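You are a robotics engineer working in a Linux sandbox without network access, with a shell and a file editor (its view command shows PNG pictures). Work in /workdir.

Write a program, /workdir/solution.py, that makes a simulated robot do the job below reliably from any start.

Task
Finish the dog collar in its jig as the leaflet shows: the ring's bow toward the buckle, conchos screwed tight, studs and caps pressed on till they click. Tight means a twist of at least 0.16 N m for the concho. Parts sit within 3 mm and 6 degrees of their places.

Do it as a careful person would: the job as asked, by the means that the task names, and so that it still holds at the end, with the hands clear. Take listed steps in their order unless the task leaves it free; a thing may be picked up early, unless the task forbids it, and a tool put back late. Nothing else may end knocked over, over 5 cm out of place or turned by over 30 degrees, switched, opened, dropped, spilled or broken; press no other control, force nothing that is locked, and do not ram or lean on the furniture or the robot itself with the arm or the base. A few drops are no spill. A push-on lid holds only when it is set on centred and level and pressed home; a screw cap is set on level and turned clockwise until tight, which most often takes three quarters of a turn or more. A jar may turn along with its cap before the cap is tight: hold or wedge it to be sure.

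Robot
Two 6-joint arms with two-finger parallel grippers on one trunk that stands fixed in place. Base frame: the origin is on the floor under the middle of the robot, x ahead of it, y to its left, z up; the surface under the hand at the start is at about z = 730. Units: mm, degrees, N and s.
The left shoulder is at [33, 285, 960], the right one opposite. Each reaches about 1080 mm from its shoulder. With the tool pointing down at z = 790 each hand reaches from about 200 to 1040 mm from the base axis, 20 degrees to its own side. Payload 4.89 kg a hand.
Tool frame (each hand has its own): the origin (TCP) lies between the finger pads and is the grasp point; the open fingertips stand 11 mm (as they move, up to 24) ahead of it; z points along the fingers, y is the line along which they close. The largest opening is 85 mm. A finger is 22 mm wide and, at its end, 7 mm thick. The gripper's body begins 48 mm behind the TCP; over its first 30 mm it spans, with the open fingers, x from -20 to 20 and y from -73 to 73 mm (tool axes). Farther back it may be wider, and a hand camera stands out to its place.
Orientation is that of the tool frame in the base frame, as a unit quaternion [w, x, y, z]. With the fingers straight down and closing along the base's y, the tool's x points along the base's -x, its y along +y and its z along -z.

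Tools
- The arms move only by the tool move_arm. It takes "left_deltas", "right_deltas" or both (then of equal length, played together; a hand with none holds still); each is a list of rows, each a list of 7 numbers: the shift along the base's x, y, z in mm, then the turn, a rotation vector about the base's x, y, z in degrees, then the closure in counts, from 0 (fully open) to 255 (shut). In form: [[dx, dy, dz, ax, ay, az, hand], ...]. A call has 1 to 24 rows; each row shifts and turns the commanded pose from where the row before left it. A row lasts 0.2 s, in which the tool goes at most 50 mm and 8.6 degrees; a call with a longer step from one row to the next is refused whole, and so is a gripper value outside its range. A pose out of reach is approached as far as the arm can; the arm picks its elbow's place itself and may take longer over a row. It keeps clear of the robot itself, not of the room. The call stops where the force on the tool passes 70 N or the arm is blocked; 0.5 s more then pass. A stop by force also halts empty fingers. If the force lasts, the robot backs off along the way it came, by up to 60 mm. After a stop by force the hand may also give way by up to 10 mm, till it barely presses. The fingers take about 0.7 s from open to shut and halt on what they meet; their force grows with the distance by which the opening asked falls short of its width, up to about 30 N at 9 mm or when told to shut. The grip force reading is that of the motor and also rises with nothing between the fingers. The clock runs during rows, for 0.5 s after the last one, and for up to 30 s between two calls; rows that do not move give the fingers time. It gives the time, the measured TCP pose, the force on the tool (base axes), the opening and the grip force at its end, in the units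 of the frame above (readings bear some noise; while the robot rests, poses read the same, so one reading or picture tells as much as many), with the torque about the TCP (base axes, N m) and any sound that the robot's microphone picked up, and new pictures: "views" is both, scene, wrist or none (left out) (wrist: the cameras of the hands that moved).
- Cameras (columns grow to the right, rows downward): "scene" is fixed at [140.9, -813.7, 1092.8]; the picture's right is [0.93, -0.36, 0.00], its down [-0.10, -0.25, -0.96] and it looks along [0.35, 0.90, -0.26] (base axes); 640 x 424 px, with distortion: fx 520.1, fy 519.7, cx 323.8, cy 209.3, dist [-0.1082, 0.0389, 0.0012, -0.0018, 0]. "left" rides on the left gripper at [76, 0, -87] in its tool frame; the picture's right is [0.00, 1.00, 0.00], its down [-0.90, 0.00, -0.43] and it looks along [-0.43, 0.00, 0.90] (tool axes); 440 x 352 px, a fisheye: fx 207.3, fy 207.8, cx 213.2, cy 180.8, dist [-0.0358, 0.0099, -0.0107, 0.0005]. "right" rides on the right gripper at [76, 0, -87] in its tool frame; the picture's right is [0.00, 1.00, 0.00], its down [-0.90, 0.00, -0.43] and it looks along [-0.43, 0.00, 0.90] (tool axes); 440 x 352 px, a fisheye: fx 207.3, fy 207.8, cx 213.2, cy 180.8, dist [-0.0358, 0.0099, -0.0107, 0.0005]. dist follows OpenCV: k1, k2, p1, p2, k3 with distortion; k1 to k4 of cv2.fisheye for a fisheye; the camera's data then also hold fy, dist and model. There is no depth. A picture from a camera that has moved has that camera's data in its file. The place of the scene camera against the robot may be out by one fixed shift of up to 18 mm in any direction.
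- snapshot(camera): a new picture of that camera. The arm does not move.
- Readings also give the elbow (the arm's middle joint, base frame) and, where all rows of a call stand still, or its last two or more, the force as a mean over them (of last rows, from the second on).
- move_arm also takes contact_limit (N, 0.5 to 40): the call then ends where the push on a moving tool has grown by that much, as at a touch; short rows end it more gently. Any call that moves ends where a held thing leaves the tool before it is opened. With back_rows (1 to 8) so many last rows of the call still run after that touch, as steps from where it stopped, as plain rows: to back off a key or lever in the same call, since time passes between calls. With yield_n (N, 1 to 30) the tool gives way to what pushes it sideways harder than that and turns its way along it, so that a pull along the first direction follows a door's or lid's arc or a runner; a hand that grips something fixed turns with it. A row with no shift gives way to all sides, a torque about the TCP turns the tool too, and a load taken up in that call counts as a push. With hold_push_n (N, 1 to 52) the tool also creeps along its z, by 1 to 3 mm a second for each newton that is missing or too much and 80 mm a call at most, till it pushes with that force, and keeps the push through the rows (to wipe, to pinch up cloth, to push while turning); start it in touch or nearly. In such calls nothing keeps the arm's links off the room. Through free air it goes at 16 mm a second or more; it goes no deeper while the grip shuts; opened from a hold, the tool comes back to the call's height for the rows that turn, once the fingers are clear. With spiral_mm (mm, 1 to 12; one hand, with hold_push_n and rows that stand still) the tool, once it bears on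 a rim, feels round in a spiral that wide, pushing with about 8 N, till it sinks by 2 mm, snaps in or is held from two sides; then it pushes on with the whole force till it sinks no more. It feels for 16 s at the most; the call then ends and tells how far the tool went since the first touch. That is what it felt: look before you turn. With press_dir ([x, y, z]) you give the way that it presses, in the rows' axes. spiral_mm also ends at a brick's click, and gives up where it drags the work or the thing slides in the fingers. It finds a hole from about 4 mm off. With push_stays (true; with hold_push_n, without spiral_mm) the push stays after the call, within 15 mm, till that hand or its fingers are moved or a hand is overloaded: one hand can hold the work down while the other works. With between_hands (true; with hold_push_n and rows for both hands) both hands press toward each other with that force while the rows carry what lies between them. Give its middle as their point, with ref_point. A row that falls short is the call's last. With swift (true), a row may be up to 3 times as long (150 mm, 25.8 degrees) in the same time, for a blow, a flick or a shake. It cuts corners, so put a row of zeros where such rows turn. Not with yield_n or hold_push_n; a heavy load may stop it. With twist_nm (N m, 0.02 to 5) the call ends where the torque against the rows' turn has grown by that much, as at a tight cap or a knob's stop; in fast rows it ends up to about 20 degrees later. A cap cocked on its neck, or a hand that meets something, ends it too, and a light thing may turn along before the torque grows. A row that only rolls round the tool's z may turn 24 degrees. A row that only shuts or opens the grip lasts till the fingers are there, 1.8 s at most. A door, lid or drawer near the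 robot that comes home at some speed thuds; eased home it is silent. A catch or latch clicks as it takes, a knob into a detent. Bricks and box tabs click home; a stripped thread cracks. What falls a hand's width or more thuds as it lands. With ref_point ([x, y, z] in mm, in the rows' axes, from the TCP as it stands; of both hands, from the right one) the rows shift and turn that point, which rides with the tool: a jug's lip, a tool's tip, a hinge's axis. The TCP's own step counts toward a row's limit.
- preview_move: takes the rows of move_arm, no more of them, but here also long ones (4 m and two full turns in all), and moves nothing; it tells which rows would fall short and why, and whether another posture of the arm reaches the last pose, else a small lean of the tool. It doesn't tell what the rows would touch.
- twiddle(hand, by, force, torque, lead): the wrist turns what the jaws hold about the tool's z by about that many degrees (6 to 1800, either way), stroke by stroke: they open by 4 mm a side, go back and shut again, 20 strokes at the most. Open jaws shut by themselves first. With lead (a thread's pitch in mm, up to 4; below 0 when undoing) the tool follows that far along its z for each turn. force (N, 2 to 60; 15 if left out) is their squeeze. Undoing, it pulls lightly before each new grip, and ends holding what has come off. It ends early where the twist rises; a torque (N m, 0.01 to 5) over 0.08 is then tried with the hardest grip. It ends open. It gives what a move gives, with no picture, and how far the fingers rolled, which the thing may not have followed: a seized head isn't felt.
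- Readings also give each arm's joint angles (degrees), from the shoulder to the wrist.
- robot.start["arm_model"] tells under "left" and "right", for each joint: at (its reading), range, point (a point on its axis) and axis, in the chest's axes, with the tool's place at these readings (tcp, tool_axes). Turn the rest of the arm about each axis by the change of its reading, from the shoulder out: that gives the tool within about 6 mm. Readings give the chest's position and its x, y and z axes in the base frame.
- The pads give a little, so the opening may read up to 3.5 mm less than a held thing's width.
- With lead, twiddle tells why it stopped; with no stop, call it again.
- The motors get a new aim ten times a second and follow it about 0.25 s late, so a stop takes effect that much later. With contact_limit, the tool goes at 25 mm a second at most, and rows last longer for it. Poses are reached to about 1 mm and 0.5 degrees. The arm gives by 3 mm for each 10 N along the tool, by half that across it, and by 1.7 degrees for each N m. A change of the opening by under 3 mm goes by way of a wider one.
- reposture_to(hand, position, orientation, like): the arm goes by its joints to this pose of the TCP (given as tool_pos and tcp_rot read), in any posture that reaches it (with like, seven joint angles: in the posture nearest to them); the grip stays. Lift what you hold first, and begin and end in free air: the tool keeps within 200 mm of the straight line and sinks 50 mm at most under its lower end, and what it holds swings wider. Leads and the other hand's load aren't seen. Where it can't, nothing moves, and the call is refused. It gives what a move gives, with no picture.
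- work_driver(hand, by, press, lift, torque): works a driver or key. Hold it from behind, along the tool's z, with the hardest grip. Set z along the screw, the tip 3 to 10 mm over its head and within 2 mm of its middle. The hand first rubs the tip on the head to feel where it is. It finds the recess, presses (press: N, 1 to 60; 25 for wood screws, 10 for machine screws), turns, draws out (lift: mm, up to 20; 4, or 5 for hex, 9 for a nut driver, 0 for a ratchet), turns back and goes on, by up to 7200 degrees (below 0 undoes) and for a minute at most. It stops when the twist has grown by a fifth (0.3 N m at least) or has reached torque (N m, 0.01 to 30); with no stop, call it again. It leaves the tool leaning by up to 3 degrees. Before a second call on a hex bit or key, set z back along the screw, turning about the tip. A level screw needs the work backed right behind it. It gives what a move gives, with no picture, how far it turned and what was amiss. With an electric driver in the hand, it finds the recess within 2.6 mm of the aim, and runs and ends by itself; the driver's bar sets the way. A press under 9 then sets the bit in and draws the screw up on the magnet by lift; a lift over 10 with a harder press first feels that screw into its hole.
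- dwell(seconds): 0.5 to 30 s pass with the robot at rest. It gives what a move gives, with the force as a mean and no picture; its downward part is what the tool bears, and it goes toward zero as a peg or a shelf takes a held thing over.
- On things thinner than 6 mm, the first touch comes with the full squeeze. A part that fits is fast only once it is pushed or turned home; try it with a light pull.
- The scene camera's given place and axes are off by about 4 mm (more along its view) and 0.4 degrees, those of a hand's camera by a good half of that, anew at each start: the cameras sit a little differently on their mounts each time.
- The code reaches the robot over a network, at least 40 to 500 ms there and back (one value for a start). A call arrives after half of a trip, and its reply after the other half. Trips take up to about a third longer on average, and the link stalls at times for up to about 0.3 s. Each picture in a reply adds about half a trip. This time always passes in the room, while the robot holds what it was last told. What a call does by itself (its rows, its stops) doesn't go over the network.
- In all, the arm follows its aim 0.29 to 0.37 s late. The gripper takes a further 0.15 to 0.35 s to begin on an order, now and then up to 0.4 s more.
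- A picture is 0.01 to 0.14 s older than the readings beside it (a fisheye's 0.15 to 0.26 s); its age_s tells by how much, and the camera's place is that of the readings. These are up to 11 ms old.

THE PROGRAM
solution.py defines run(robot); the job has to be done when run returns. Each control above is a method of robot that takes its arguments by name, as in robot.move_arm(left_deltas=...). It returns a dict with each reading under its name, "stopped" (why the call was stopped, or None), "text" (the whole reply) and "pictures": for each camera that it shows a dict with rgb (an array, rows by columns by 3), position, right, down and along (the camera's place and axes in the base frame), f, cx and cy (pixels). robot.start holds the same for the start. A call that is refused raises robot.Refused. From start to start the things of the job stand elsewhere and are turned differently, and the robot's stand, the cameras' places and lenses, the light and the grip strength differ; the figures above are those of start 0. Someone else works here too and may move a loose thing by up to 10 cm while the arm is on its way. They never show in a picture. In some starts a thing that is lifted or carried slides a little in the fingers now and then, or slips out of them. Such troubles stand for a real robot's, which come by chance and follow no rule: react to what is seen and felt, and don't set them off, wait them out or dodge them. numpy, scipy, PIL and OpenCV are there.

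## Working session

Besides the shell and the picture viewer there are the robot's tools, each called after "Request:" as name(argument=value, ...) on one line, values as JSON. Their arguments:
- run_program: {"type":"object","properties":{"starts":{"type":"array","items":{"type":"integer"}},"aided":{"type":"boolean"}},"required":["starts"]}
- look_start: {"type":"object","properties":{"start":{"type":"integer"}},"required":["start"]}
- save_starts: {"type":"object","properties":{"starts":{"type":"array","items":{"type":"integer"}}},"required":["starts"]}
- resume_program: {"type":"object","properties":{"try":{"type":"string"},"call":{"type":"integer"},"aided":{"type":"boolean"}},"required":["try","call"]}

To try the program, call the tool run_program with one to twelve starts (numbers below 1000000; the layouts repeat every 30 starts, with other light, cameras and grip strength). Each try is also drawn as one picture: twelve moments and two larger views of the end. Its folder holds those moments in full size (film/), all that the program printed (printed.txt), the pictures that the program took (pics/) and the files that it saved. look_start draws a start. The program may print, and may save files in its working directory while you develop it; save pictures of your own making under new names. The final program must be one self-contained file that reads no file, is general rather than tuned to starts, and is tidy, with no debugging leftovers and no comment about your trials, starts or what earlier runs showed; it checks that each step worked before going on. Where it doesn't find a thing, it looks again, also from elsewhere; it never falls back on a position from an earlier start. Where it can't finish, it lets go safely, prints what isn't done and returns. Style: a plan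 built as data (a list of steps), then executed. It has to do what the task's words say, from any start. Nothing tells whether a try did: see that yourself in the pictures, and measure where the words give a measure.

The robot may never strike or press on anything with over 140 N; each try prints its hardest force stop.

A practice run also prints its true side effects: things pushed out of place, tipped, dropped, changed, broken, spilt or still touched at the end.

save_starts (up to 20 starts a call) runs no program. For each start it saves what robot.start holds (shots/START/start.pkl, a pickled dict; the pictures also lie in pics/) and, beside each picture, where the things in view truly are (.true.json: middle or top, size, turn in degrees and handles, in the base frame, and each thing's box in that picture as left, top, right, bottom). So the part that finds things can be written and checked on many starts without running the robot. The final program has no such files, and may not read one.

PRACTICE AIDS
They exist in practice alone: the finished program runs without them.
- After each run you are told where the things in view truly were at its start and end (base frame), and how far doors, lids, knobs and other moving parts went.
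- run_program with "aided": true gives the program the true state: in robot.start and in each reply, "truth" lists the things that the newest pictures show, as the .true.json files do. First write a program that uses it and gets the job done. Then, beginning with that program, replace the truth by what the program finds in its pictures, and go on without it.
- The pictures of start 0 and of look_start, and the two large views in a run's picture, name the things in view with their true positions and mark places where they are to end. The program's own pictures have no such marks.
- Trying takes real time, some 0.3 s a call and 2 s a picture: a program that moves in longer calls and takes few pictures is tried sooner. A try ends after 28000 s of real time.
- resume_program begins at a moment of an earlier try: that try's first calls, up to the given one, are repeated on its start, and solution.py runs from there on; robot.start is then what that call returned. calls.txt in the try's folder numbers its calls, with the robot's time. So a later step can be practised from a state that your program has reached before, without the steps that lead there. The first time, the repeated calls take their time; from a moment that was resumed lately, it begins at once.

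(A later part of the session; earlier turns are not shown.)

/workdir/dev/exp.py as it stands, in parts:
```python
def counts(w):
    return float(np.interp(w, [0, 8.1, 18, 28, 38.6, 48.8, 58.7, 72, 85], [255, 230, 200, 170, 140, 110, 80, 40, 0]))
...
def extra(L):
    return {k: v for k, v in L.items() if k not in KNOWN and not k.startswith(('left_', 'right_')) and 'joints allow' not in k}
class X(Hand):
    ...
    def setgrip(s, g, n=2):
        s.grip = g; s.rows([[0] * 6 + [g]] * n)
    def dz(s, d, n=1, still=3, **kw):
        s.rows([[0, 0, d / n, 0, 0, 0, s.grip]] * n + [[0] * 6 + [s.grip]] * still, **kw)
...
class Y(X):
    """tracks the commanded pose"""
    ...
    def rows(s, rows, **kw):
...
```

```bash
cd /workdir; diff <(cat dev/base.py dev/exp.py) solution.py; cat dev/t3.py; tail -20 runs/011_start0/calls.txt; tail -30 runs/011_start0/printed.txt
```

```text
167a168,198
> 
> def run(robot):
>     L = Y(robot, 'left'); R = Y(robot, 'right')
>     try:
>         R.to([450, -450, 1015])
>         L.posture(True, 270)
>         rel = L.pick([339.7, 264.3], ZB, 36, 'ring', off=(0, 10))
>         L.over([XS, Y0 + 210], ZS + .3, rel, 'ring'); L.leave(36, 'ring')
>         rel = L.pick([269.7, 276.4], ZB, 20, 'keeper', gap=4.8)
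>         L.over([XS, Y0 + 210], ZS + 9, rel, 'keeper')
>         for i in range(5): L.dz(-2, 2, still=2); L.plog('keeper')
>         L.leave(20, 'keeper')
>         rel = L.pick([339.7, 206.4], ZB, 12, 'cap', gap=2.2, off=(0, 3.5))
>         L.over([XS, Y0 + 225.5], ZS + 9, rel, 'cap'); L.press('cap'); L.leave(12, 'cap')
>         rel = L.pick([269.7, 206.4], ZB, 12, 'cap2', gap=1, off=(0, -3.5))
>         L.over([XS, Y0 + 194.5], ZS + 9, rel, 'cap2'); L.press('cap2'); L.leave(12, 'cap2')
>         L.posture(False, -90)
>         for (x, y), s_, o in (((339.7, 136.4), 164, (0, 0)), ((269.7, 136.4), 36, (0, 1)), ((339.7, 66.4), -36, (0, 1.6)), ((269.7, 66.4), -164, (2.2, 0))):
>             rel = L.pick([x, y], ZB, 13, 'cone', gap=1)
>             L.over([XS + o[0], Y0 + s_ + o[1]], ZS + 5.5, rel, 'cone%d' % s_); L.tgt = np.array([XS, Y0 + s_, 0]); L.press('cone', 12); L.leave(13, 'cone%d' % s_)
>         rel = L.pick([339.7, Y0], ZB, 34, 'ros', gap=0.6)
>         L.over([XS, Y0 + 100], ZS + 10, rel, 'ros')
>         for i in range(5): L.dz(-2, 2, still=2); L.plog('ros')
>         L.leave(34, 'ros')
>         rel = L.pick([269.7, Y0], ZB, 26, 'concho', gap=1.5)
>         L.over([XS, Y0 + 100], ZS + 10, rel, 'concho')
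>         for i in range(8):
>             L.dz(-1, still=2); L.plog('concho')
>             if L.last['left_mean force'][2] > 3: break
>     finally:
>         pickle.dump(X.shots, open('shots.pkl', 'wb'))
import sys; sys.path.insert(0,'/workdir/dev')
from base import *
from scipy.optimize import least_squares
from scipy.ndimage import map_coordinates
S=pickle.load(open('/workdir/runs/006_start0/shots.pkl','rb'))
S+=pickle.load(open('/workdir/runs/004_start0/shots.pkl','rb'))[6:]
pics=[(t,r['pictures']['left']) for t,r in S if not t.startswith(('push','g','shut'))]
def corrected(p,c):
    A=np.array([p['right'],p['down'],p['along']]).T
    u,_,vt=np.linalg.svd(A); A=u@vt
    q=dict(p); q['position']=p['position']+A@c[:3]
    B=A@Rot.from_rotvec(c[3:6],degrees=True).as_matrix()
    q['right'],q['down'],q['along']=B.T
    if len(c)>6:
        q['f']=p['f']*(1+c[6]/100); q['fy']=p['fy']*(1+c[6]/100); q['cx']=p['cx']+c[7]; q['cy']=p['cy']+c[8]
    return q
def prep(p):
    f=p['rgb'].astype(np.float32); g=np.log(f[...,1]+5)
    fb=cv2.GaussianBlur(f,(0,0),1.2)
    m=cv2.erode(((fb[...,1]>fb[...,0]*1.06)&(fb[...,1]>fb[...,2]*1.02)&(fb[...,1]>50)).astype(np.uint8),np.ones((5,5)))
    return g-cv2.GaussianBlur(g,(0,0),2.5),m
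PR=[prep(p) for t,p in pics]
def measure(p,pr,g,rng):
    # g: x0,y0,z,yaw
    out=[]
    o=np.arange(-rng,rng+.01,0.2); a=np.linspace(3,22,20)
    for ax in (0,1):
        I,J=np.meshgrid(np.arange(0,11),np.arange(-13,13),indexing='ij'); I=I.ravel();J=J.ravel()
        P=np.zeros((len(I),len(o),len(a),3)); P[...,2]=g[2]
        P[...,0]=g[0]+25*I[:,None,None]; P[...,1]=g[1]+25*J[:,None,None]
        P[...,ax]+=o[None,:,None]; P[...,1-ax]+=a[None,None,:]
        near=np.linalg.norm(P[:,0,10]-p['position'],axis=1)<230
        P=P[near]
        uv=project(p,P)
        v=map_coordinates(pr[0],[uv[...,1],uv[...,0]],order=1).mean(2)
        ok=map_coordinates(pr[1],[uv[...,1],uv[...,0]],order=0).min((1,2))>0
        for i in np.nonzero(ok)[0]:
            k=v[i].argmax()
            if 0<k<len(o)-1 and v[i,k]>0.012:
                d=0.5*(v[i,k-1]-v[i,k+1])/(v[i,k-1]-2*v[i,k]+v[i,k+1])
                Q=P[i,k,len(a)//2].copy(); Q[ax]+=d*.2
                out.append((*project(p,Q),ax,(I if ax==0 else J)[near][i],v[i,k]))
    return np.array(out)
def resid(p,m,g):
    P=on_plane(p,m[:,:2],g[2]); ax=m[:,2].astype(int)
    c,s=np.cos(np.radians(g[3])),np.sin(np.radians(g[3]))
    X=(P[:,0]-g[0])*c+(P[:,1]-g[1])*s; Y=-(P[:,0]-g[0])*s+(P[:,1]-g[1])*c
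    return np.where(ax==0,X,Y)-25*m[:,3]
x=np.r_[np.zeros(9),247,20,748,0]
for it,rng in enumerate((5,4,2,1.6)):
    M=[measure(corrected(p,x[:9]),pr,x[9:],rng) for (t,p),pr in zip(pics,PR)]
    fun=lambda x:np.concatenate([resid(corrected(p,x[:9]),m,x[9:]) for (t,p),m in zip(pics,M)]+[x[6:9]*(100 if it<3 else 0.01)])
    x=least_squares(fun,x,loss='cauchy',f_scale=.3).x
    r=fun(x); print(np.round(x,2),len(r),np.median(abs(r))*1.48)
for (t,p),m in zip(pics,M):
    f=lambda d:resid(corrected(p,x[:9]),m,x[9:]+d)
    s=least_squares(f,np.zeros(4),loss='cauchy',f_scale=.3)
    print(t,len(m),np.round(s.x,2),round(np.median(abs(s.fun))*1.48,2))
np.save('/workdir/dev/cal0L.npy',x)
print('free lines')
np.set_printoptions(suppress=True,linewidth=200)
def res2(p,m,g,lx,ly):
    r=resid(p,m,g); i=m[:,3].astype(int)
    return r-np.where(m[:,2]==0,lx[np.clip(i,0,10)],ly[np.clip(i+13,0,25)])
def fun2(v,w=100):
    return np.concatenate([res2(corrected(p,v[:9]),m,v[9:13],v[13:24],v[24:]) for (t,p),m in zip(pics,M)]+[v[6:9]*w,v[13:]*0.01])
for w in (0.01,100):
    v=least_squares(fun2,np.r_[x,np.zeros(37)],loss='cauchy',f_scale=.2,args=(w,)).x
    print(np.round(v[:13],2)); print(np.round(v[13:24],2)); print(np.round(v[24:],2)); print(np.median(abs(fun2(v)))*1.48)
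for (t,p),m in zip(pics,M):
    f=lambda d:res2(corrected(p,v[:9]),m,v[9:13]+d,v[13:24],v[24:])
    s=least_squares(f,np.zeros(4),loss='cauchy',f_scale=.2)
    print(t,len(m),np.round(s.x,2),round(np.median(abs(s.fun))*1.48,2))
np.save('/workdir/dev/cal0L.npy',v)
139 209.9 s move_arm
140 211.4 s move_arm
141 212.8 s move_arm
142 214.3 s move_arm
143 216.0 s move_arm
144 217.2 s move_arm
145 219.2 s move_arm
146 220.6 s move_arm
147 222.1 s move_arm
148 223.6 s move_arm
149 225.5 s move_arm
150 226.7 s move_arm
151 228.0 s move_arm
152 229.3 s move_arm
153 230.6 s move_arm
154 231.8 s move_arm
155 233.1 s move_arm
156 234.4 s move_arm
157 235.6 s move_arm
158 236.9 s move_arm
cone t 186.0 part [ 2.800e+00 -5.000e-01  7.647e+02] F [-0.62, 1.17, 9.18] T [0.01, 0.06, -0.02] w 12.4  {}
cone t 187.2 part [  3.2  -0.9 764.7] F [-1.15, 1.44, 11.34] T [0.02, 0.04, -0.02] w 12.4  {}
cone t 188.5 part [  3.1  -0.9 764.5] F [0.28, 0.88, 12.62] T [-0.02, 0.03, -0.03] w 12.4  {}
cone t 189.8 part [  3.1  -1.  764.4] F [0.82, 0.3, 12.84] T [0.0, 0.0, 0.02] w 12.4  {}
cone t 191.0 part [  3.3  -1.4 764.1] F [0.64, 0.94, 14.57] T [0.02, 0.05, -0.01] w 12.4  {}
cone t 192.3 part [  3.1  -1.1 764.1] F [1.12, -1.45, 14.95] T [-0.01, 0.0, 0.01] w 12.4  {}
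cone t 193.6 part [  3.6  -1.3 763.4] F [-0.25, -1.06, 16.18] T [-0.02, 0.07, 0.02] w 12.4  {}
cone-164 open t 195.9 part [  3.4  -1.2 763.9] F [0.2, -0.01, 0.15] T [0.01, -0.01, 0.04] w 21.6  {}
cone-164 up t 197.3 part [ 2.600e+00 -1.000e-01  7.867e+02] F [0.5, 0.0, 0.4] T [0.01, -0.03, 0.01] w 21.6  {}
ros at t 200.7 pos [338.8, -5.4, 776.5] F [-0.5, -1.1, 0.5] T [0.0, 0.01, 0.01] w 43.5 g 0.0  {}
ros shut t 202.4 pos [339.0, -5.3, 776.6] F [0.41, -0.32, -0.02] T [0.06, -0.04, 0.0] w 33.2 g 29.6  {}
ros over t 206.8 part [ 2.000e-01 -3.000e-01  7.722e+02] F [-0.6, -0.1, -0.8] T [0.02, 0.02, 0.02] w 33.2  {}
ros t 208.3 part [ 3.000e-01 -3.000e-01  7.701e+02] F [0.22, -0.11, 0.11] T [-0.02, 0.0, 0.03] w 33.2  {}
ros t 209.9 part [ 5.000e-01 -1.000e-01  7.692e+02] F [0.11, 0.02, 0.18] T [0.0, 0.01, 0.01] w 33.2  {}
ros t 211.4 part [ 5.000e-01 -1.000e-01  7.681e+02] F [2.06, 1.97, 4.66] T [0.07, -0.07, 0.02] w 33.2  {}
ros t 212.8 part [ 6.000e-01 -1.000e-01  7.679e+02] F [-0.91, 3.95, 10.6] T [0.12, -0.02, 0.02] w 33.2  {}
ros t 214.3 part [-4.000e-01 -6.000e-01  7.621e+02] F [0.49, 0.18, 0.08] T [-0.02, -0.01, -0.01] w 33.2  {}
ros open t 216.0 part [-4.000e-01 -6.000e-01  7.621e+02] F [0.11, -0.05, -0.01] T [-0.04, 0.0, 0.0] w 41.4  {}
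ros up t 217.2 part [-1.000e+00 -3.000e-01  7.885e+02] F [0.2, 0.2, -1.4] T [0.02, 0.02, 0.01] w 41.4  {}
concho at t 220.6 pos [269.5, -4.4, 778.6] F [0.3, 0.8, -0.3] T [0.02, -0.04, 0.0] w 35.6 g 0.0  {}
concho shut t 222.1 pos [269.5, -4.4, 778.5] F [0.0, -0.04, -0.13] T [0.01, -0.02, 0.03] w 24.7 g 30.1  {}
concho over t 226.7 part [ 1.000e-01 -1.400e+00  7.713e+02] F [0.0, 0.0, -0.7] T [0.01, -0.02, -0.02] w 24.7  {}
concho t 228.0 part [ 3.000e-01 -3.000e-01  7.713e+02] F [-0.05, 0.19, -0.16] T [0.0, -0.01, -0.02] w 24.7  {}
concho t 229.3 part [ 4.000e-01 -4.000e-01  7.701e+02] F [-0.19, -0.03, -0.26] T [-0.01, 0.03, 0.0] w 24.7  {}
concho t 230.6 part [ 2.000e-01 -5.000e-01  7.689e+02] F [0.04, 0.02, -0.01] T [-0.02, -0.03, 0.01] w 24.7  {}
concho t 231.8 part [ 3.000e-01 -5.000e-01  7.678e+02] F [0.29, -0.1, -0.14] T [0.0, 0.01, 0.01] w 24.7  {}
concho t 233.1 part [ 4.000e-01 -3.000e-01  7.664e+02] F [0.21, 0.11, -1.08] T [-0.04, -0.03, -0.01] w 24.7  {}
concho t 234.4 part [ 3.000e-01 -4.000e-01  7.664e+02] F [-0.01, 0.14, -0.12] T [0.01, -0.02, -0.05] w 24.7  {}
concho t 235.6 part [ 3.000e-01 -4.000e-01  7.664e+02] F [-0.85, 0.39, 2.54] T [-0.02, -0.08, 0.01] w 24.7  {}
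concho t 236.9 part [ 4.000e-01 -4.000e-01  7.663e+02] F [-1.2, 1.04, 5.34] T [0.01, -0.09, -0.01] w 24.7  {}
```

View /workdir/start0/pics/000_scene.png

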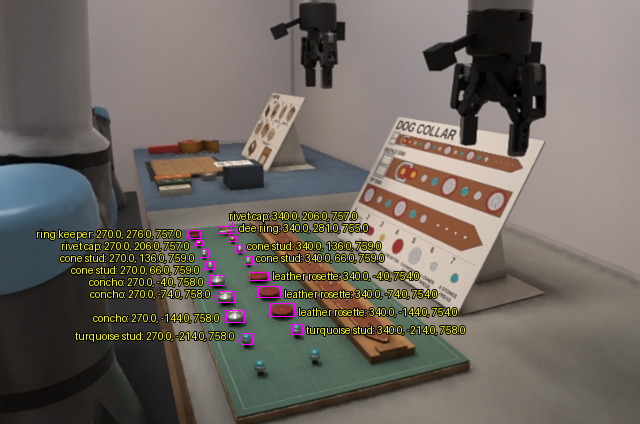

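```bash
cd /workdir; ls runs/011_start0 runs/011_start0/film; cat shots/0/pics/000_left.true.json | head -60; ls shots/0/pics
```

```text
runs/011_start0:
calls.txt
film
film.png
pics
printed.txt
shots.pkl
solution.py

runs/011_start0/film:
00_0s.png
01_21s.png
02_39s.png
03_57s.png
04_75s.png
05_91s.png
06_106s.png
07_127s.png
08_149s.png
09_177s.png
10_208s.png
11_237s.png
{"time_s": 0.0, "things": [{"name": "dee ring", "centre": [340.0, 281.0, 755.0], "size": [39.0, 37.0, 6.0], "yaw": -90.0, "tilt": 0, "foot_top_z": [752.0, 758.0], "box": [248, 27, 271, 45]}, {"name": "ring keeper", "centre": [270.0, 276.0, 757.0], "size": [50.0, 20.0, 8.0], "yaw": -90.0, "tilt": 0, "foot_top_z": [753.0, 761.0], "box": [243, 0, 271, 13]}, {"name": "leather rosette", "centre": [340.0, -4.0, 754.0], "size": [35.0, 33.0, 3.0], "yaw": -90.0, "tilt": 0, "foot_top_z": [753.0, 756.0], "box": [108, 35, 127, 55]}, {"name": "leather rosette", "centre": [340.0, -74.0, 754.0], "size": [35.0, 33.0, 3.0], "yaw": -90.0, "tilt": 0, "foot_top_z": [753.0, 756.0], "box": [81, 42, 99, 63]}, {"name": "leather rosette", "centre": [340.0, -144.0, 754.0], "size": [35.0, 33.0, 3.0], "yaw": -90.0, "tilt": 0, "foot_top_z": [753.0, 756.0], "box": [59, 51, 76, 71]}, {"name": "rivet cap", "centre": [340.0, 206.0, 757.0], "size": [12.0, 11.0, 8.0], "yaw": -90.0, "tilt": 0, "foot_top_z": [753.0, 761.0], "box": [218, 31, 224, 37]}, {"name": "rivet cap", "centre": [270.0, 206.0, 757.0], "size": [12.0, 11.0, 8.0], "yaw": -90.0, "tilt": 0, "foot_top_z": [753.0, 761.0], "box": [218, 1, 224, 7]}, {"name": "cone stud", "centre": [340.0, 136.0, 759.0], "size": [13.0, 12.0, 13.0], "yaw": -90.0, "tilt": 0, "foot_top_z": [753.0, 766.0], "box": [180, 31, 188, 38]}, {"name": "cone stud", "centre": [270.0, 136.0, 759.0], "size":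 [13.0, 12.0, 13.0], "yaw": -90.0, "tilt": 0, "foot_top_z": [753.0, 766.0], "box": [181, 2, 188, 8]}, {"name": "cone stud", "centre": [340.0, 66.0, 759.0], "size": [13.0, 12.0, 13.0], "yaw": -90.0, "tilt": 0, "foot_top_z": [753.0, 766.0], "box": [144, 35, 153, 43]}, {"name": "cone stud", "centre": [270.0, 66.0, 759.0], "size": [13.0, 12.0, 13.0], "yaw": -90.0, "tilt": 0, "foot_top_z": [753.0, 766.0], "box": [145, 6, 154, 14]}, {"name": "concho", "centre": [270.0, -4.0, 758.0], "size": [26.0, 25.0, 11.0], "yaw": -90.0, "tilt": 0, "foot_top_z": [753.0, 764.0], "box": [109, 9, 127, 25]}, {"name": "concho", "centre": [270.0, -74.0, 758.0], "size": [26.0, 25.0, 11.0], "yaw": -90.0, "tilt": 0, "foot_top_z": [753.0, 764.0], "box": [82, 17, 100, 34]}, {"name": "concho", "centre": [270.0, -144.0, 758.0], "size": [26.0, 25.0, 11.0], "yaw": -90.0, "tilt": 0, "foot_top_z": [753.0, 764.0], "box": [60, 26, 76, 43]}, {"name": "turquoise stud", "centre": [340.0, -214.0, 758.0], "size": [14.0, 13.0, 11.0], "yaw": -90.0, "tilt": 0, "foot_top_z": [753.0, 764.0], "box": [44, 65, 51, 73]}, {"name": "turquoise stud", "centre": [270.0, -214.0, 758.0], "size": [14.0, 13.0, 11.0], "yaw": -90.0, "tilt": 0, "foot_top_z": [753.0, 764.0], "box": [44, 40, 53, 49]}]}000_left.json
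000_left.png
000_left.true.json
000_right.json
000_right.png
000_right.true.json
000_scene.json
000_scene.png
000_scene.true.json
```

```bash
cd /workdir; cat dev/base.py dev/exp.py > solution.py; cat >> solution.py <<'E'

def run(robot):
    L = Y(robot, 'left'); L.yaw = -90; L.grip = 255
    np.set_printoptions(suppress=True)
    def log(tag):
        r = L.last
        print(tag, 't', r['time_s'], 'pos', r['left_tool_pos'], 'j6', r['left_joint angles'][-1], 'F', r.get('left_mean force', r['left_ft_force']), 'T', r['left_torque'], 'w', r['left_gripper_width'], (r['stopped'] or '')[:80], extra(r))
    log('start')
    def roll(a, n, still=0, **kw):
        L.rows([[0, 0, 0, 0, 0, a / n, L.grip]] * n + [[0] * 6 + [L.grip]] * still, **kw)
    L.dz(1.0, still=2); log('eased')
    for stroke in range(5):
        L.setgrip(counts(34), 1); log('open')
        roll(165 - L.last['left_joint angles'][-1], 15, 1); log('back')
        L.setgrip(255, 1); log('shut')
        stop = False
        for i in range(7):
            roll(-47, 3, 2, twist_nm=0.15); log('roll')
            if L.last['stopped']: stop = True; break
        if stop: break
    print(L.last['text'])
    for i in range(14):
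        if L.last['left_joint angles'][-1] < -168: break
        roll(-4, 1, 2); log('more')
        if L.last.get('heard'): break
E
```

```text
(no output)
```

Request:
resume_program(try="011_start0", call=158)

```text
start 0: the program ran to its end; ended at 321 s after 50 calls; force stops 0; side effects: collar concho is still touched; picture: runs/012_start0/film.png
truly, at the start (base frame, mm): dee ring middle [340.0, 281.0, 755.0], turned -90.0 degrees; ring keeper middle [270.0, 276.0, 757.0], turned -90.0 degrees; leather rosette middle [340.0, -4.0, 754.0], turned -90.0 degrees; leather rosette middle [340.0, -74.0, 754.0], turned -90.0 degrees; leather rosette middle [340.0, -144.0, 754.0], turned -90.0 degrees; rivet cap middle [340.0, 206.0, 757.0], turned -90.0 degrees; rivet cap middle [270.0, 206.0, 757.0], turned -90.0 degrees; cone stud middle [340.0, 136.0, 759.0], turned -90.0 degrees; cone stud middle [270.0, 136.0, 759.0], turned -90.0 degrees; cone stud middle [340.0, 66.0, 759.0], turned -90.0 degrees; cone stud middle [270.0, 66.0, 759.0], turned -90.0 degrees; concho middle [270.0, -4.0, 758.0], turned -90.0 degrees; concho middle [270.0, -74.0, 758.0], turned -90.0 degrees; concho middle [270.0, -144.0, 758.0], turned -90.0 degrees; turquoise stud middle [340.0, -214.0, 758.0], turned -90.0 degrees; turquoise stud middle [270.0, -214.0, 758.0], turned -90.0 degrees
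truly, at the end (base frame, mm): dee ring middle [442.0, 226.0, 764.0], turned -85.0 degrees; ring keeper middle [435.0, 204.0, 769.0], turned -89.0 degrees; leather rosette middle [435.0, 94.0, 763.0], turned -90.0 degrees; leather rosette middle [340.0, -74.0, 754.0], turned -90.0 degrees; leather rosette middle [340.0, -144.0, 754.0], turned -90.0 degrees; rivet cap middle [436.0, 218.0, 774.0], turned -90.0 degrees; rivet cap middle [435.0, 189.0, 770.0], turned -92.0 degrees; cone stud middle [435.0, 159.0, 768.0], turned -90.0 degrees; cone stud middle [435.0, 31.0, 768.0], turned -90.0 degrees; cone stud middle [435.0, -41.0, 768.0], turned -91.0 degrees; cone stud middle [440.0, -174.0, 770.0], turned -95.0 degrees; concho middle [435.0, 95.0, 770.0], turned -113.0 degrees; concho middle [270.0, -74.0, 758.0], turned -90.0 degrees; concho middle [270.0, -144.0, 758.0], turned -90.0 degrees; turquoise stud middle [340.0, -214.0, 758.0], turned -90.0 degrees; turquoise stud middle [270.0, -214.0, 758.0], turned -90.0 degrees
02, 0.04, -0.07] w 24.8 stopped in row 4 (left hand): the torque grew by the amount asked; the commanded {'stopped in row 4 (left hand)': 'the torque grew by the amount asked; the commanded pose is now the measured one'}
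time_s: 302.9
left_tool_pos: [434.5, 94.9, 790.8]
left_tcp_rot: [0.0, -0.469, 0.883, 0.001]
left_ft_force: [0.2, -0.7, -0.9]
left_torque: [-0.02, 0.04, -0.07]
left_gripper_width: 24.8
left_grasp_force: 29.5
left_joint angles: [25.3, 21.4, 0.0, 123.9, 145.2, 90.0, 81.2]
left_elbow: [199.4, 347.5, 1355.4]
right_tool_pos: [449.3, -448.1, 1014.8]
right_tcp_rot: [0.0, 0.0, 1.0, 0.0]
right_ft_force: [0.4, -1.0, 0.2]
right_torque: [-0.02, 0.02, 0.01]
right_gripper_width: 85.2
right_grasp_force: 0.1
right_joint angles: [-24.2, -14.8, 0.0, 121.7, 106.9, 90.0, -24.2]
right_elbow: [-34.6, -370.7, 1371.2]
left joints allow a turn about the tool's z of: [250.0, -90.0]
chest position: [-0.1, -0.0, 960.1]
chest axes: [[1.0, 0.0, 0.0], [0.0, 1.0, 0.0], [0.0, 0.0, 1.0]]
stopped in row 4 (left hand): the torque grew by the amount asked; the commanded pose is now the measured one
more t 304.2 pos [434.6, 95.0, 790.8] j6 78.0 F [0.01, 0.27, 0.31] T [0.03, -0.02, 0.12] w 24.8  {}
more t 305.5 pos [435.1, 95.8, 790.9] j6 73.7 F [0.0, -0.26, 0.52] T [0.06, -0.01, 0.12] w 24.8  {}
more t 306.7 pos [435.1, 95.8, 790.9] j6 70.0 F [-0.14, 0.09, 0.21] T [0.06, 0.01, 0.23] w 24.8  {}
more t 308.0 pos [435.1, 95.8, 790.9] j6 65.9 F [-2.53, 1.19, 0.87] T [0.0, 0.0, 0.26] w 24.8  {}
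more t 309.2 pos [435.2, 95.9, 790.9] j6 61.8 F [-0.11, -0.04, 0.24] T [-0.02, -0.02, 0.23] w 24.8  {}
more t 310.5 pos [435.0, 95.1, 790.9] j6 58.3 F [1.04, 1.28, -0.04] T [0.09, -0.04, 0.29] w 25.4  {}
more t 311.8 pos [434.8, 94.9, 790.9] j6 54.4 F [2.17, -0.88, 1.71] T [-0.08, -0.03, 0.4] w 25.4  {}
more t 313.0 pos [435.3, 95.9, 791.0] j6 49.8 F [0.69, -0.9, 0.19] T [0.02, 0.03, 0.29] w 25.5  {}
more t 314.3 pos [435.3, 96.1, 791.0] j6 46.1 F [0.0, -0.15, -0.15] T [-0.06, 0.03, 0.28] w 25.5  {}
more t 315.6 pos [434.4, 95.6, 790.8] j6 42.0 F [-1.4, 0.43, -0.09] T [-0.05, 0.08, 0.23] w 26.1  {}
more t 316.8 pos [434.5, 95.7, 790.8] j6 38.1 F [-0.03, -0.14, 0.06] T [0.0, 0.0, 0.22] w 26.1  {}
more t 318.1 pos [435.2, 95.9, 790.9] j6 33.7 F [-1.23, 1.5, 0.34] T [0.04, 0.02, 0.17] w 26.1  {}
more t 319.3 pos [434.9, 94.6, 790.9] j6 29.9 F [-0.21, 0.58, -0.24] T [-0.01, 0.0, 0.08] w 25.6  {}
more t 320.6 pos [434.9, 94.6, 791.0] j6 25.6 F [-0.09, -0.06, 0.08] T [0.02, -0.01, 0.07] w 25.1  {}
```

```bash
cd /workdir; cut -c1-230 runs/012_start0/printed.txt | head -50
```

```text
start t 236.7 pos [434.7, 95.5, 792.1] j6 -64.9 F [-1.25, 0.97, 5.25] T [-0.03, -0.09, -0.02] w 24.6  {'arm_model': {'left': {'at': [11.16, 2.24, 0.0, 97.98, 100.22, 89.99, 11.17], 'range': [[-170.0, 170.0], [-95.0, 112.0], [0.0, 
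eased t 238.0 pos [435.2, 95.3, 792.1] j6 -64.9 F [-1.71, 1.24, 3.1] T [-0.01, -0.03, -0.03] w 24.6  {}
open t 240.0 pos [435.2, 95.3, 792.1] j6 -64.9 F [0.02, -0.09, 0.18] T [0.0, 0.0, 0.01] w 34.2  {}
back t 243.9 pos [434.4, 94.6, 790.9] j6 165.1 F [-0.3, -0.5, 0.3] T [0.01, 0.0, -0.01] w 34.2  {}
shut t 245.2 pos [434.6, 94.7, 791.0] j6 165.1 F [0.24, -0.16, 0.19] T [0.03, -0.03, 0.02] w 25.9  {}
roll t 246.8 pos [434.7, 95.1, 790.9] j6 118.2 F [0.06, -0.35, -0.04] T [-0.02, 0.02, -0.05] w 25.9  {}
roll t 248.5 pos [434.7, 95.1, 790.8] j6 71.2 F [-0.17, 0.14, -0.13] T [-0.03, -0.01, -0.02] w 25.9  {}
roll t 250.1 pos [434.6, 95.1, 791.1] j6 24.4 F [-0.21, 0.16, 0.35] T [0.01, 0.03, 0.03] w 25.9  {}
roll t 251.8 pos [434.6, 95.0, 790.6] j6 -22.9 F [-0.21, 0.33, -0.14] T [-0.01, 0.0, 0.02] w 25.9  {}
roll t 253.5 pos [434.5, 94.9, 790.6] j6 -69.9 F [0.06, -0.13, -0.13] T [0.01, -0.03, -0.02] w 25.9  {}
roll t 255.1 pos [434.4, 95.0, 790.6] j6 -116.9 F [0.05, -0.23, 0.2] T [0.01, -0.01, -0.03] w 25.9  {}
roll t 256.8 pos [434.5, 95.0, 790.5] j6 -164.1 F [0.16, 0.02, -0.31] T [-0.02, -0.01, -0.04] w 25.9  {}
open t 258.1 pos [434.4, 95.0, 790.5] j6 -164.1 F [-0.17, -0.33, -0.06] T [0.01, -0.03, -0.03] w 34.0  {}
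back t 261.9 pos [434.7, 94.9, 790.4] j6 165.2 F [-1.3, 0.3, -1.3] T [-0.02, 0.02, 0.0] w 34.0  {}
shut t 263.4 pos [434.6, 94.9, 790.5] j6 165.2 F [-0.14, -0.24, 0.04] T [0.02, 0.01, 0.0] w 26.2  {}
roll t 265.1 pos [434.4, 94.8, 790.5] j6 117.9 F [2.23, -1.1, 0.44] T [0.02, -0.09, 0.07] w 26.2  {}
roll t 266.7 pos [434.4, 94.9, 790.3] j6 71.3 F [0.11, 0.02, -0.12] T [-0.01, 0.0, -0.06] w 26.2  {}
roll t 268.4 pos [434.3, 95.0, 790.2] j6 24.1 F [0.18, 0.13, 0.29] T [0.0, -0.02, -0.03] w 26.2  {}
roll t 270.1 pos [434.3, 95.1, 790.1] j6 -22.9 F [0.41, 0.19, 0.31] T [0.01, -0.02, -0.03] w 26.2  {}
roll t 271.7 pos [435.0, 95.0, 789.8] j6 -69.8 F [-0.23, 0.63, -0.01] T [0.02, -0.04, -0.03] w 26.2  {}
roll t 273.4 pos [435.0, 95.0, 789.7] j6 -117.1 F [-0.07, 0.01, 0.06] T [-0.01, -0.02, -0.02] w 26.2  {}
roll t 275.1 pos [434.4, 94.6, 790.1] j6 -164.2 F [2.7, -0.93, 0.15] T [0.04, -0.1, 0.02] w 26.2  {}
open t 276.5 pos [434.4, 94.6, 790.1] j6 -163.7 F [0.39, -0.24, -0.62] T [0.01, 0.0, -0.01] w 34.2  {}
back t 280.4 pos [434.5, 95.0, 790.5] j6 164.7 F [0.1, 0.1, -0.2] T [0.01, -0.04, 0.01] w 34.2  {}
shut t 281.6 pos [434.5, 95.0, 790.5] j6 164.7 F [0.08, 0.03, 0.16] T [0.01, -0.01, 0.02] w 25.7  {}
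roll t 283.3 pos [434.7, 95.0, 790.4] j6 117.7 F [0.48, 0.27, 0.08] T [0.0, -0.03, 0.03] w 25.7  {}
roll t 285.0 pos [434.4, 95.1, 790.5] j6 70.7 F [2.88, -1.43, 0.01] T [0.0, -0.07, 0.03] w 25.7  {}
roll t 286.7 pos [434.7, 94.9, 790.2] j6 23.7 F [0.49, -0.39, 0.14] T [-0.01, 0.01, 0.0] w 25.7  {}
roll t 288.3 pos [434.6, 94.9, 790.2] j6 -23.4 F [3.36, 1.36, 0.02] T [0.01, -0.12, 0.0] w 25.7  {}
roll t 290.0 pos [434.3, 95.0, 790.6] j6 -70.1 F [-0.04, 0.17, 0.4] T [0.05, 0.01, 0.0] w 25.7  {}
roll t 291.6 pos [434.2, 95.1, 790.0] j6 -117.2 F [0.05, 0.38, 0.07] T [0.01, 0.0, -0.02] w 25.7  {}
roll t 293.3 pos [434.2, 95.1, 790.0] j6 -164.4 F [0.02, -0.07, 0.2] T [-0.02, 0.03, -0.02] w 25.7  {}
open t 294.6 pos [434.2, 95.2, 790.9] j6 -164.4 F [0.08, -0.23, -0.59] T [-0.01, 0.02, -0.02] w 33.5  {}
back t 298.4 pos [434.5, 95.3, 790.9] j6 165.1 F [-0.7, -0.1, -0.1] T [-0.04, 0.0, -0.02] w 33.5  {}
shut t 299.9 pos [434.5, 95.3, 791.0] j6 165.1 F [-0.07, 0.16, 0.0] T [0.01, 0.0, -0.02] w 25.7  {}
roll t 301.6 pos [434.5, 95.2, 790.9] j6 117.9 F [-0.13, 0.14, -0.07] T [-0.02, -0.01, -0.04] w 25.7  {}
roll t 302.9 pos [434.5, 94.9, 790.8] j6 81.2 F [0.2, -0.7, -0.9] T [-0.02, 0.04, -0.07] w 24.8 stopped in row 4 (left hand): the torque grew by the amount asked; the commanded {'stopped in row 4 (left hand)': 'the torque grew by 
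time_s: 302.9
left_tool_pos: [434.5, 94.9, 790.8]
left_tcp_rot: [0.0, -0.469, 0.883, 0.001]
left_ft_force: [0.2, -0.7, -0.9]
left_torque: [-0.02, 0.04, -0.07]
left_gripper_width: 24.8
left_grasp_force: 29.5
left_joint angles: [25.3, 21.4, 0.0, 123.9, 145.2, 90.0, 81.2]
left_elbow: [199.4, 347.5, 1355.4]
right_tool_pos: [449.3, -448.1, 1014.8]
right_tcp_rot: [0.0, 0.0, 1.0, 0.0]
right_ft_force: [0.4, -1.0, 0.2]
right_torque: [-0.02, 0.02, 0.01]
```

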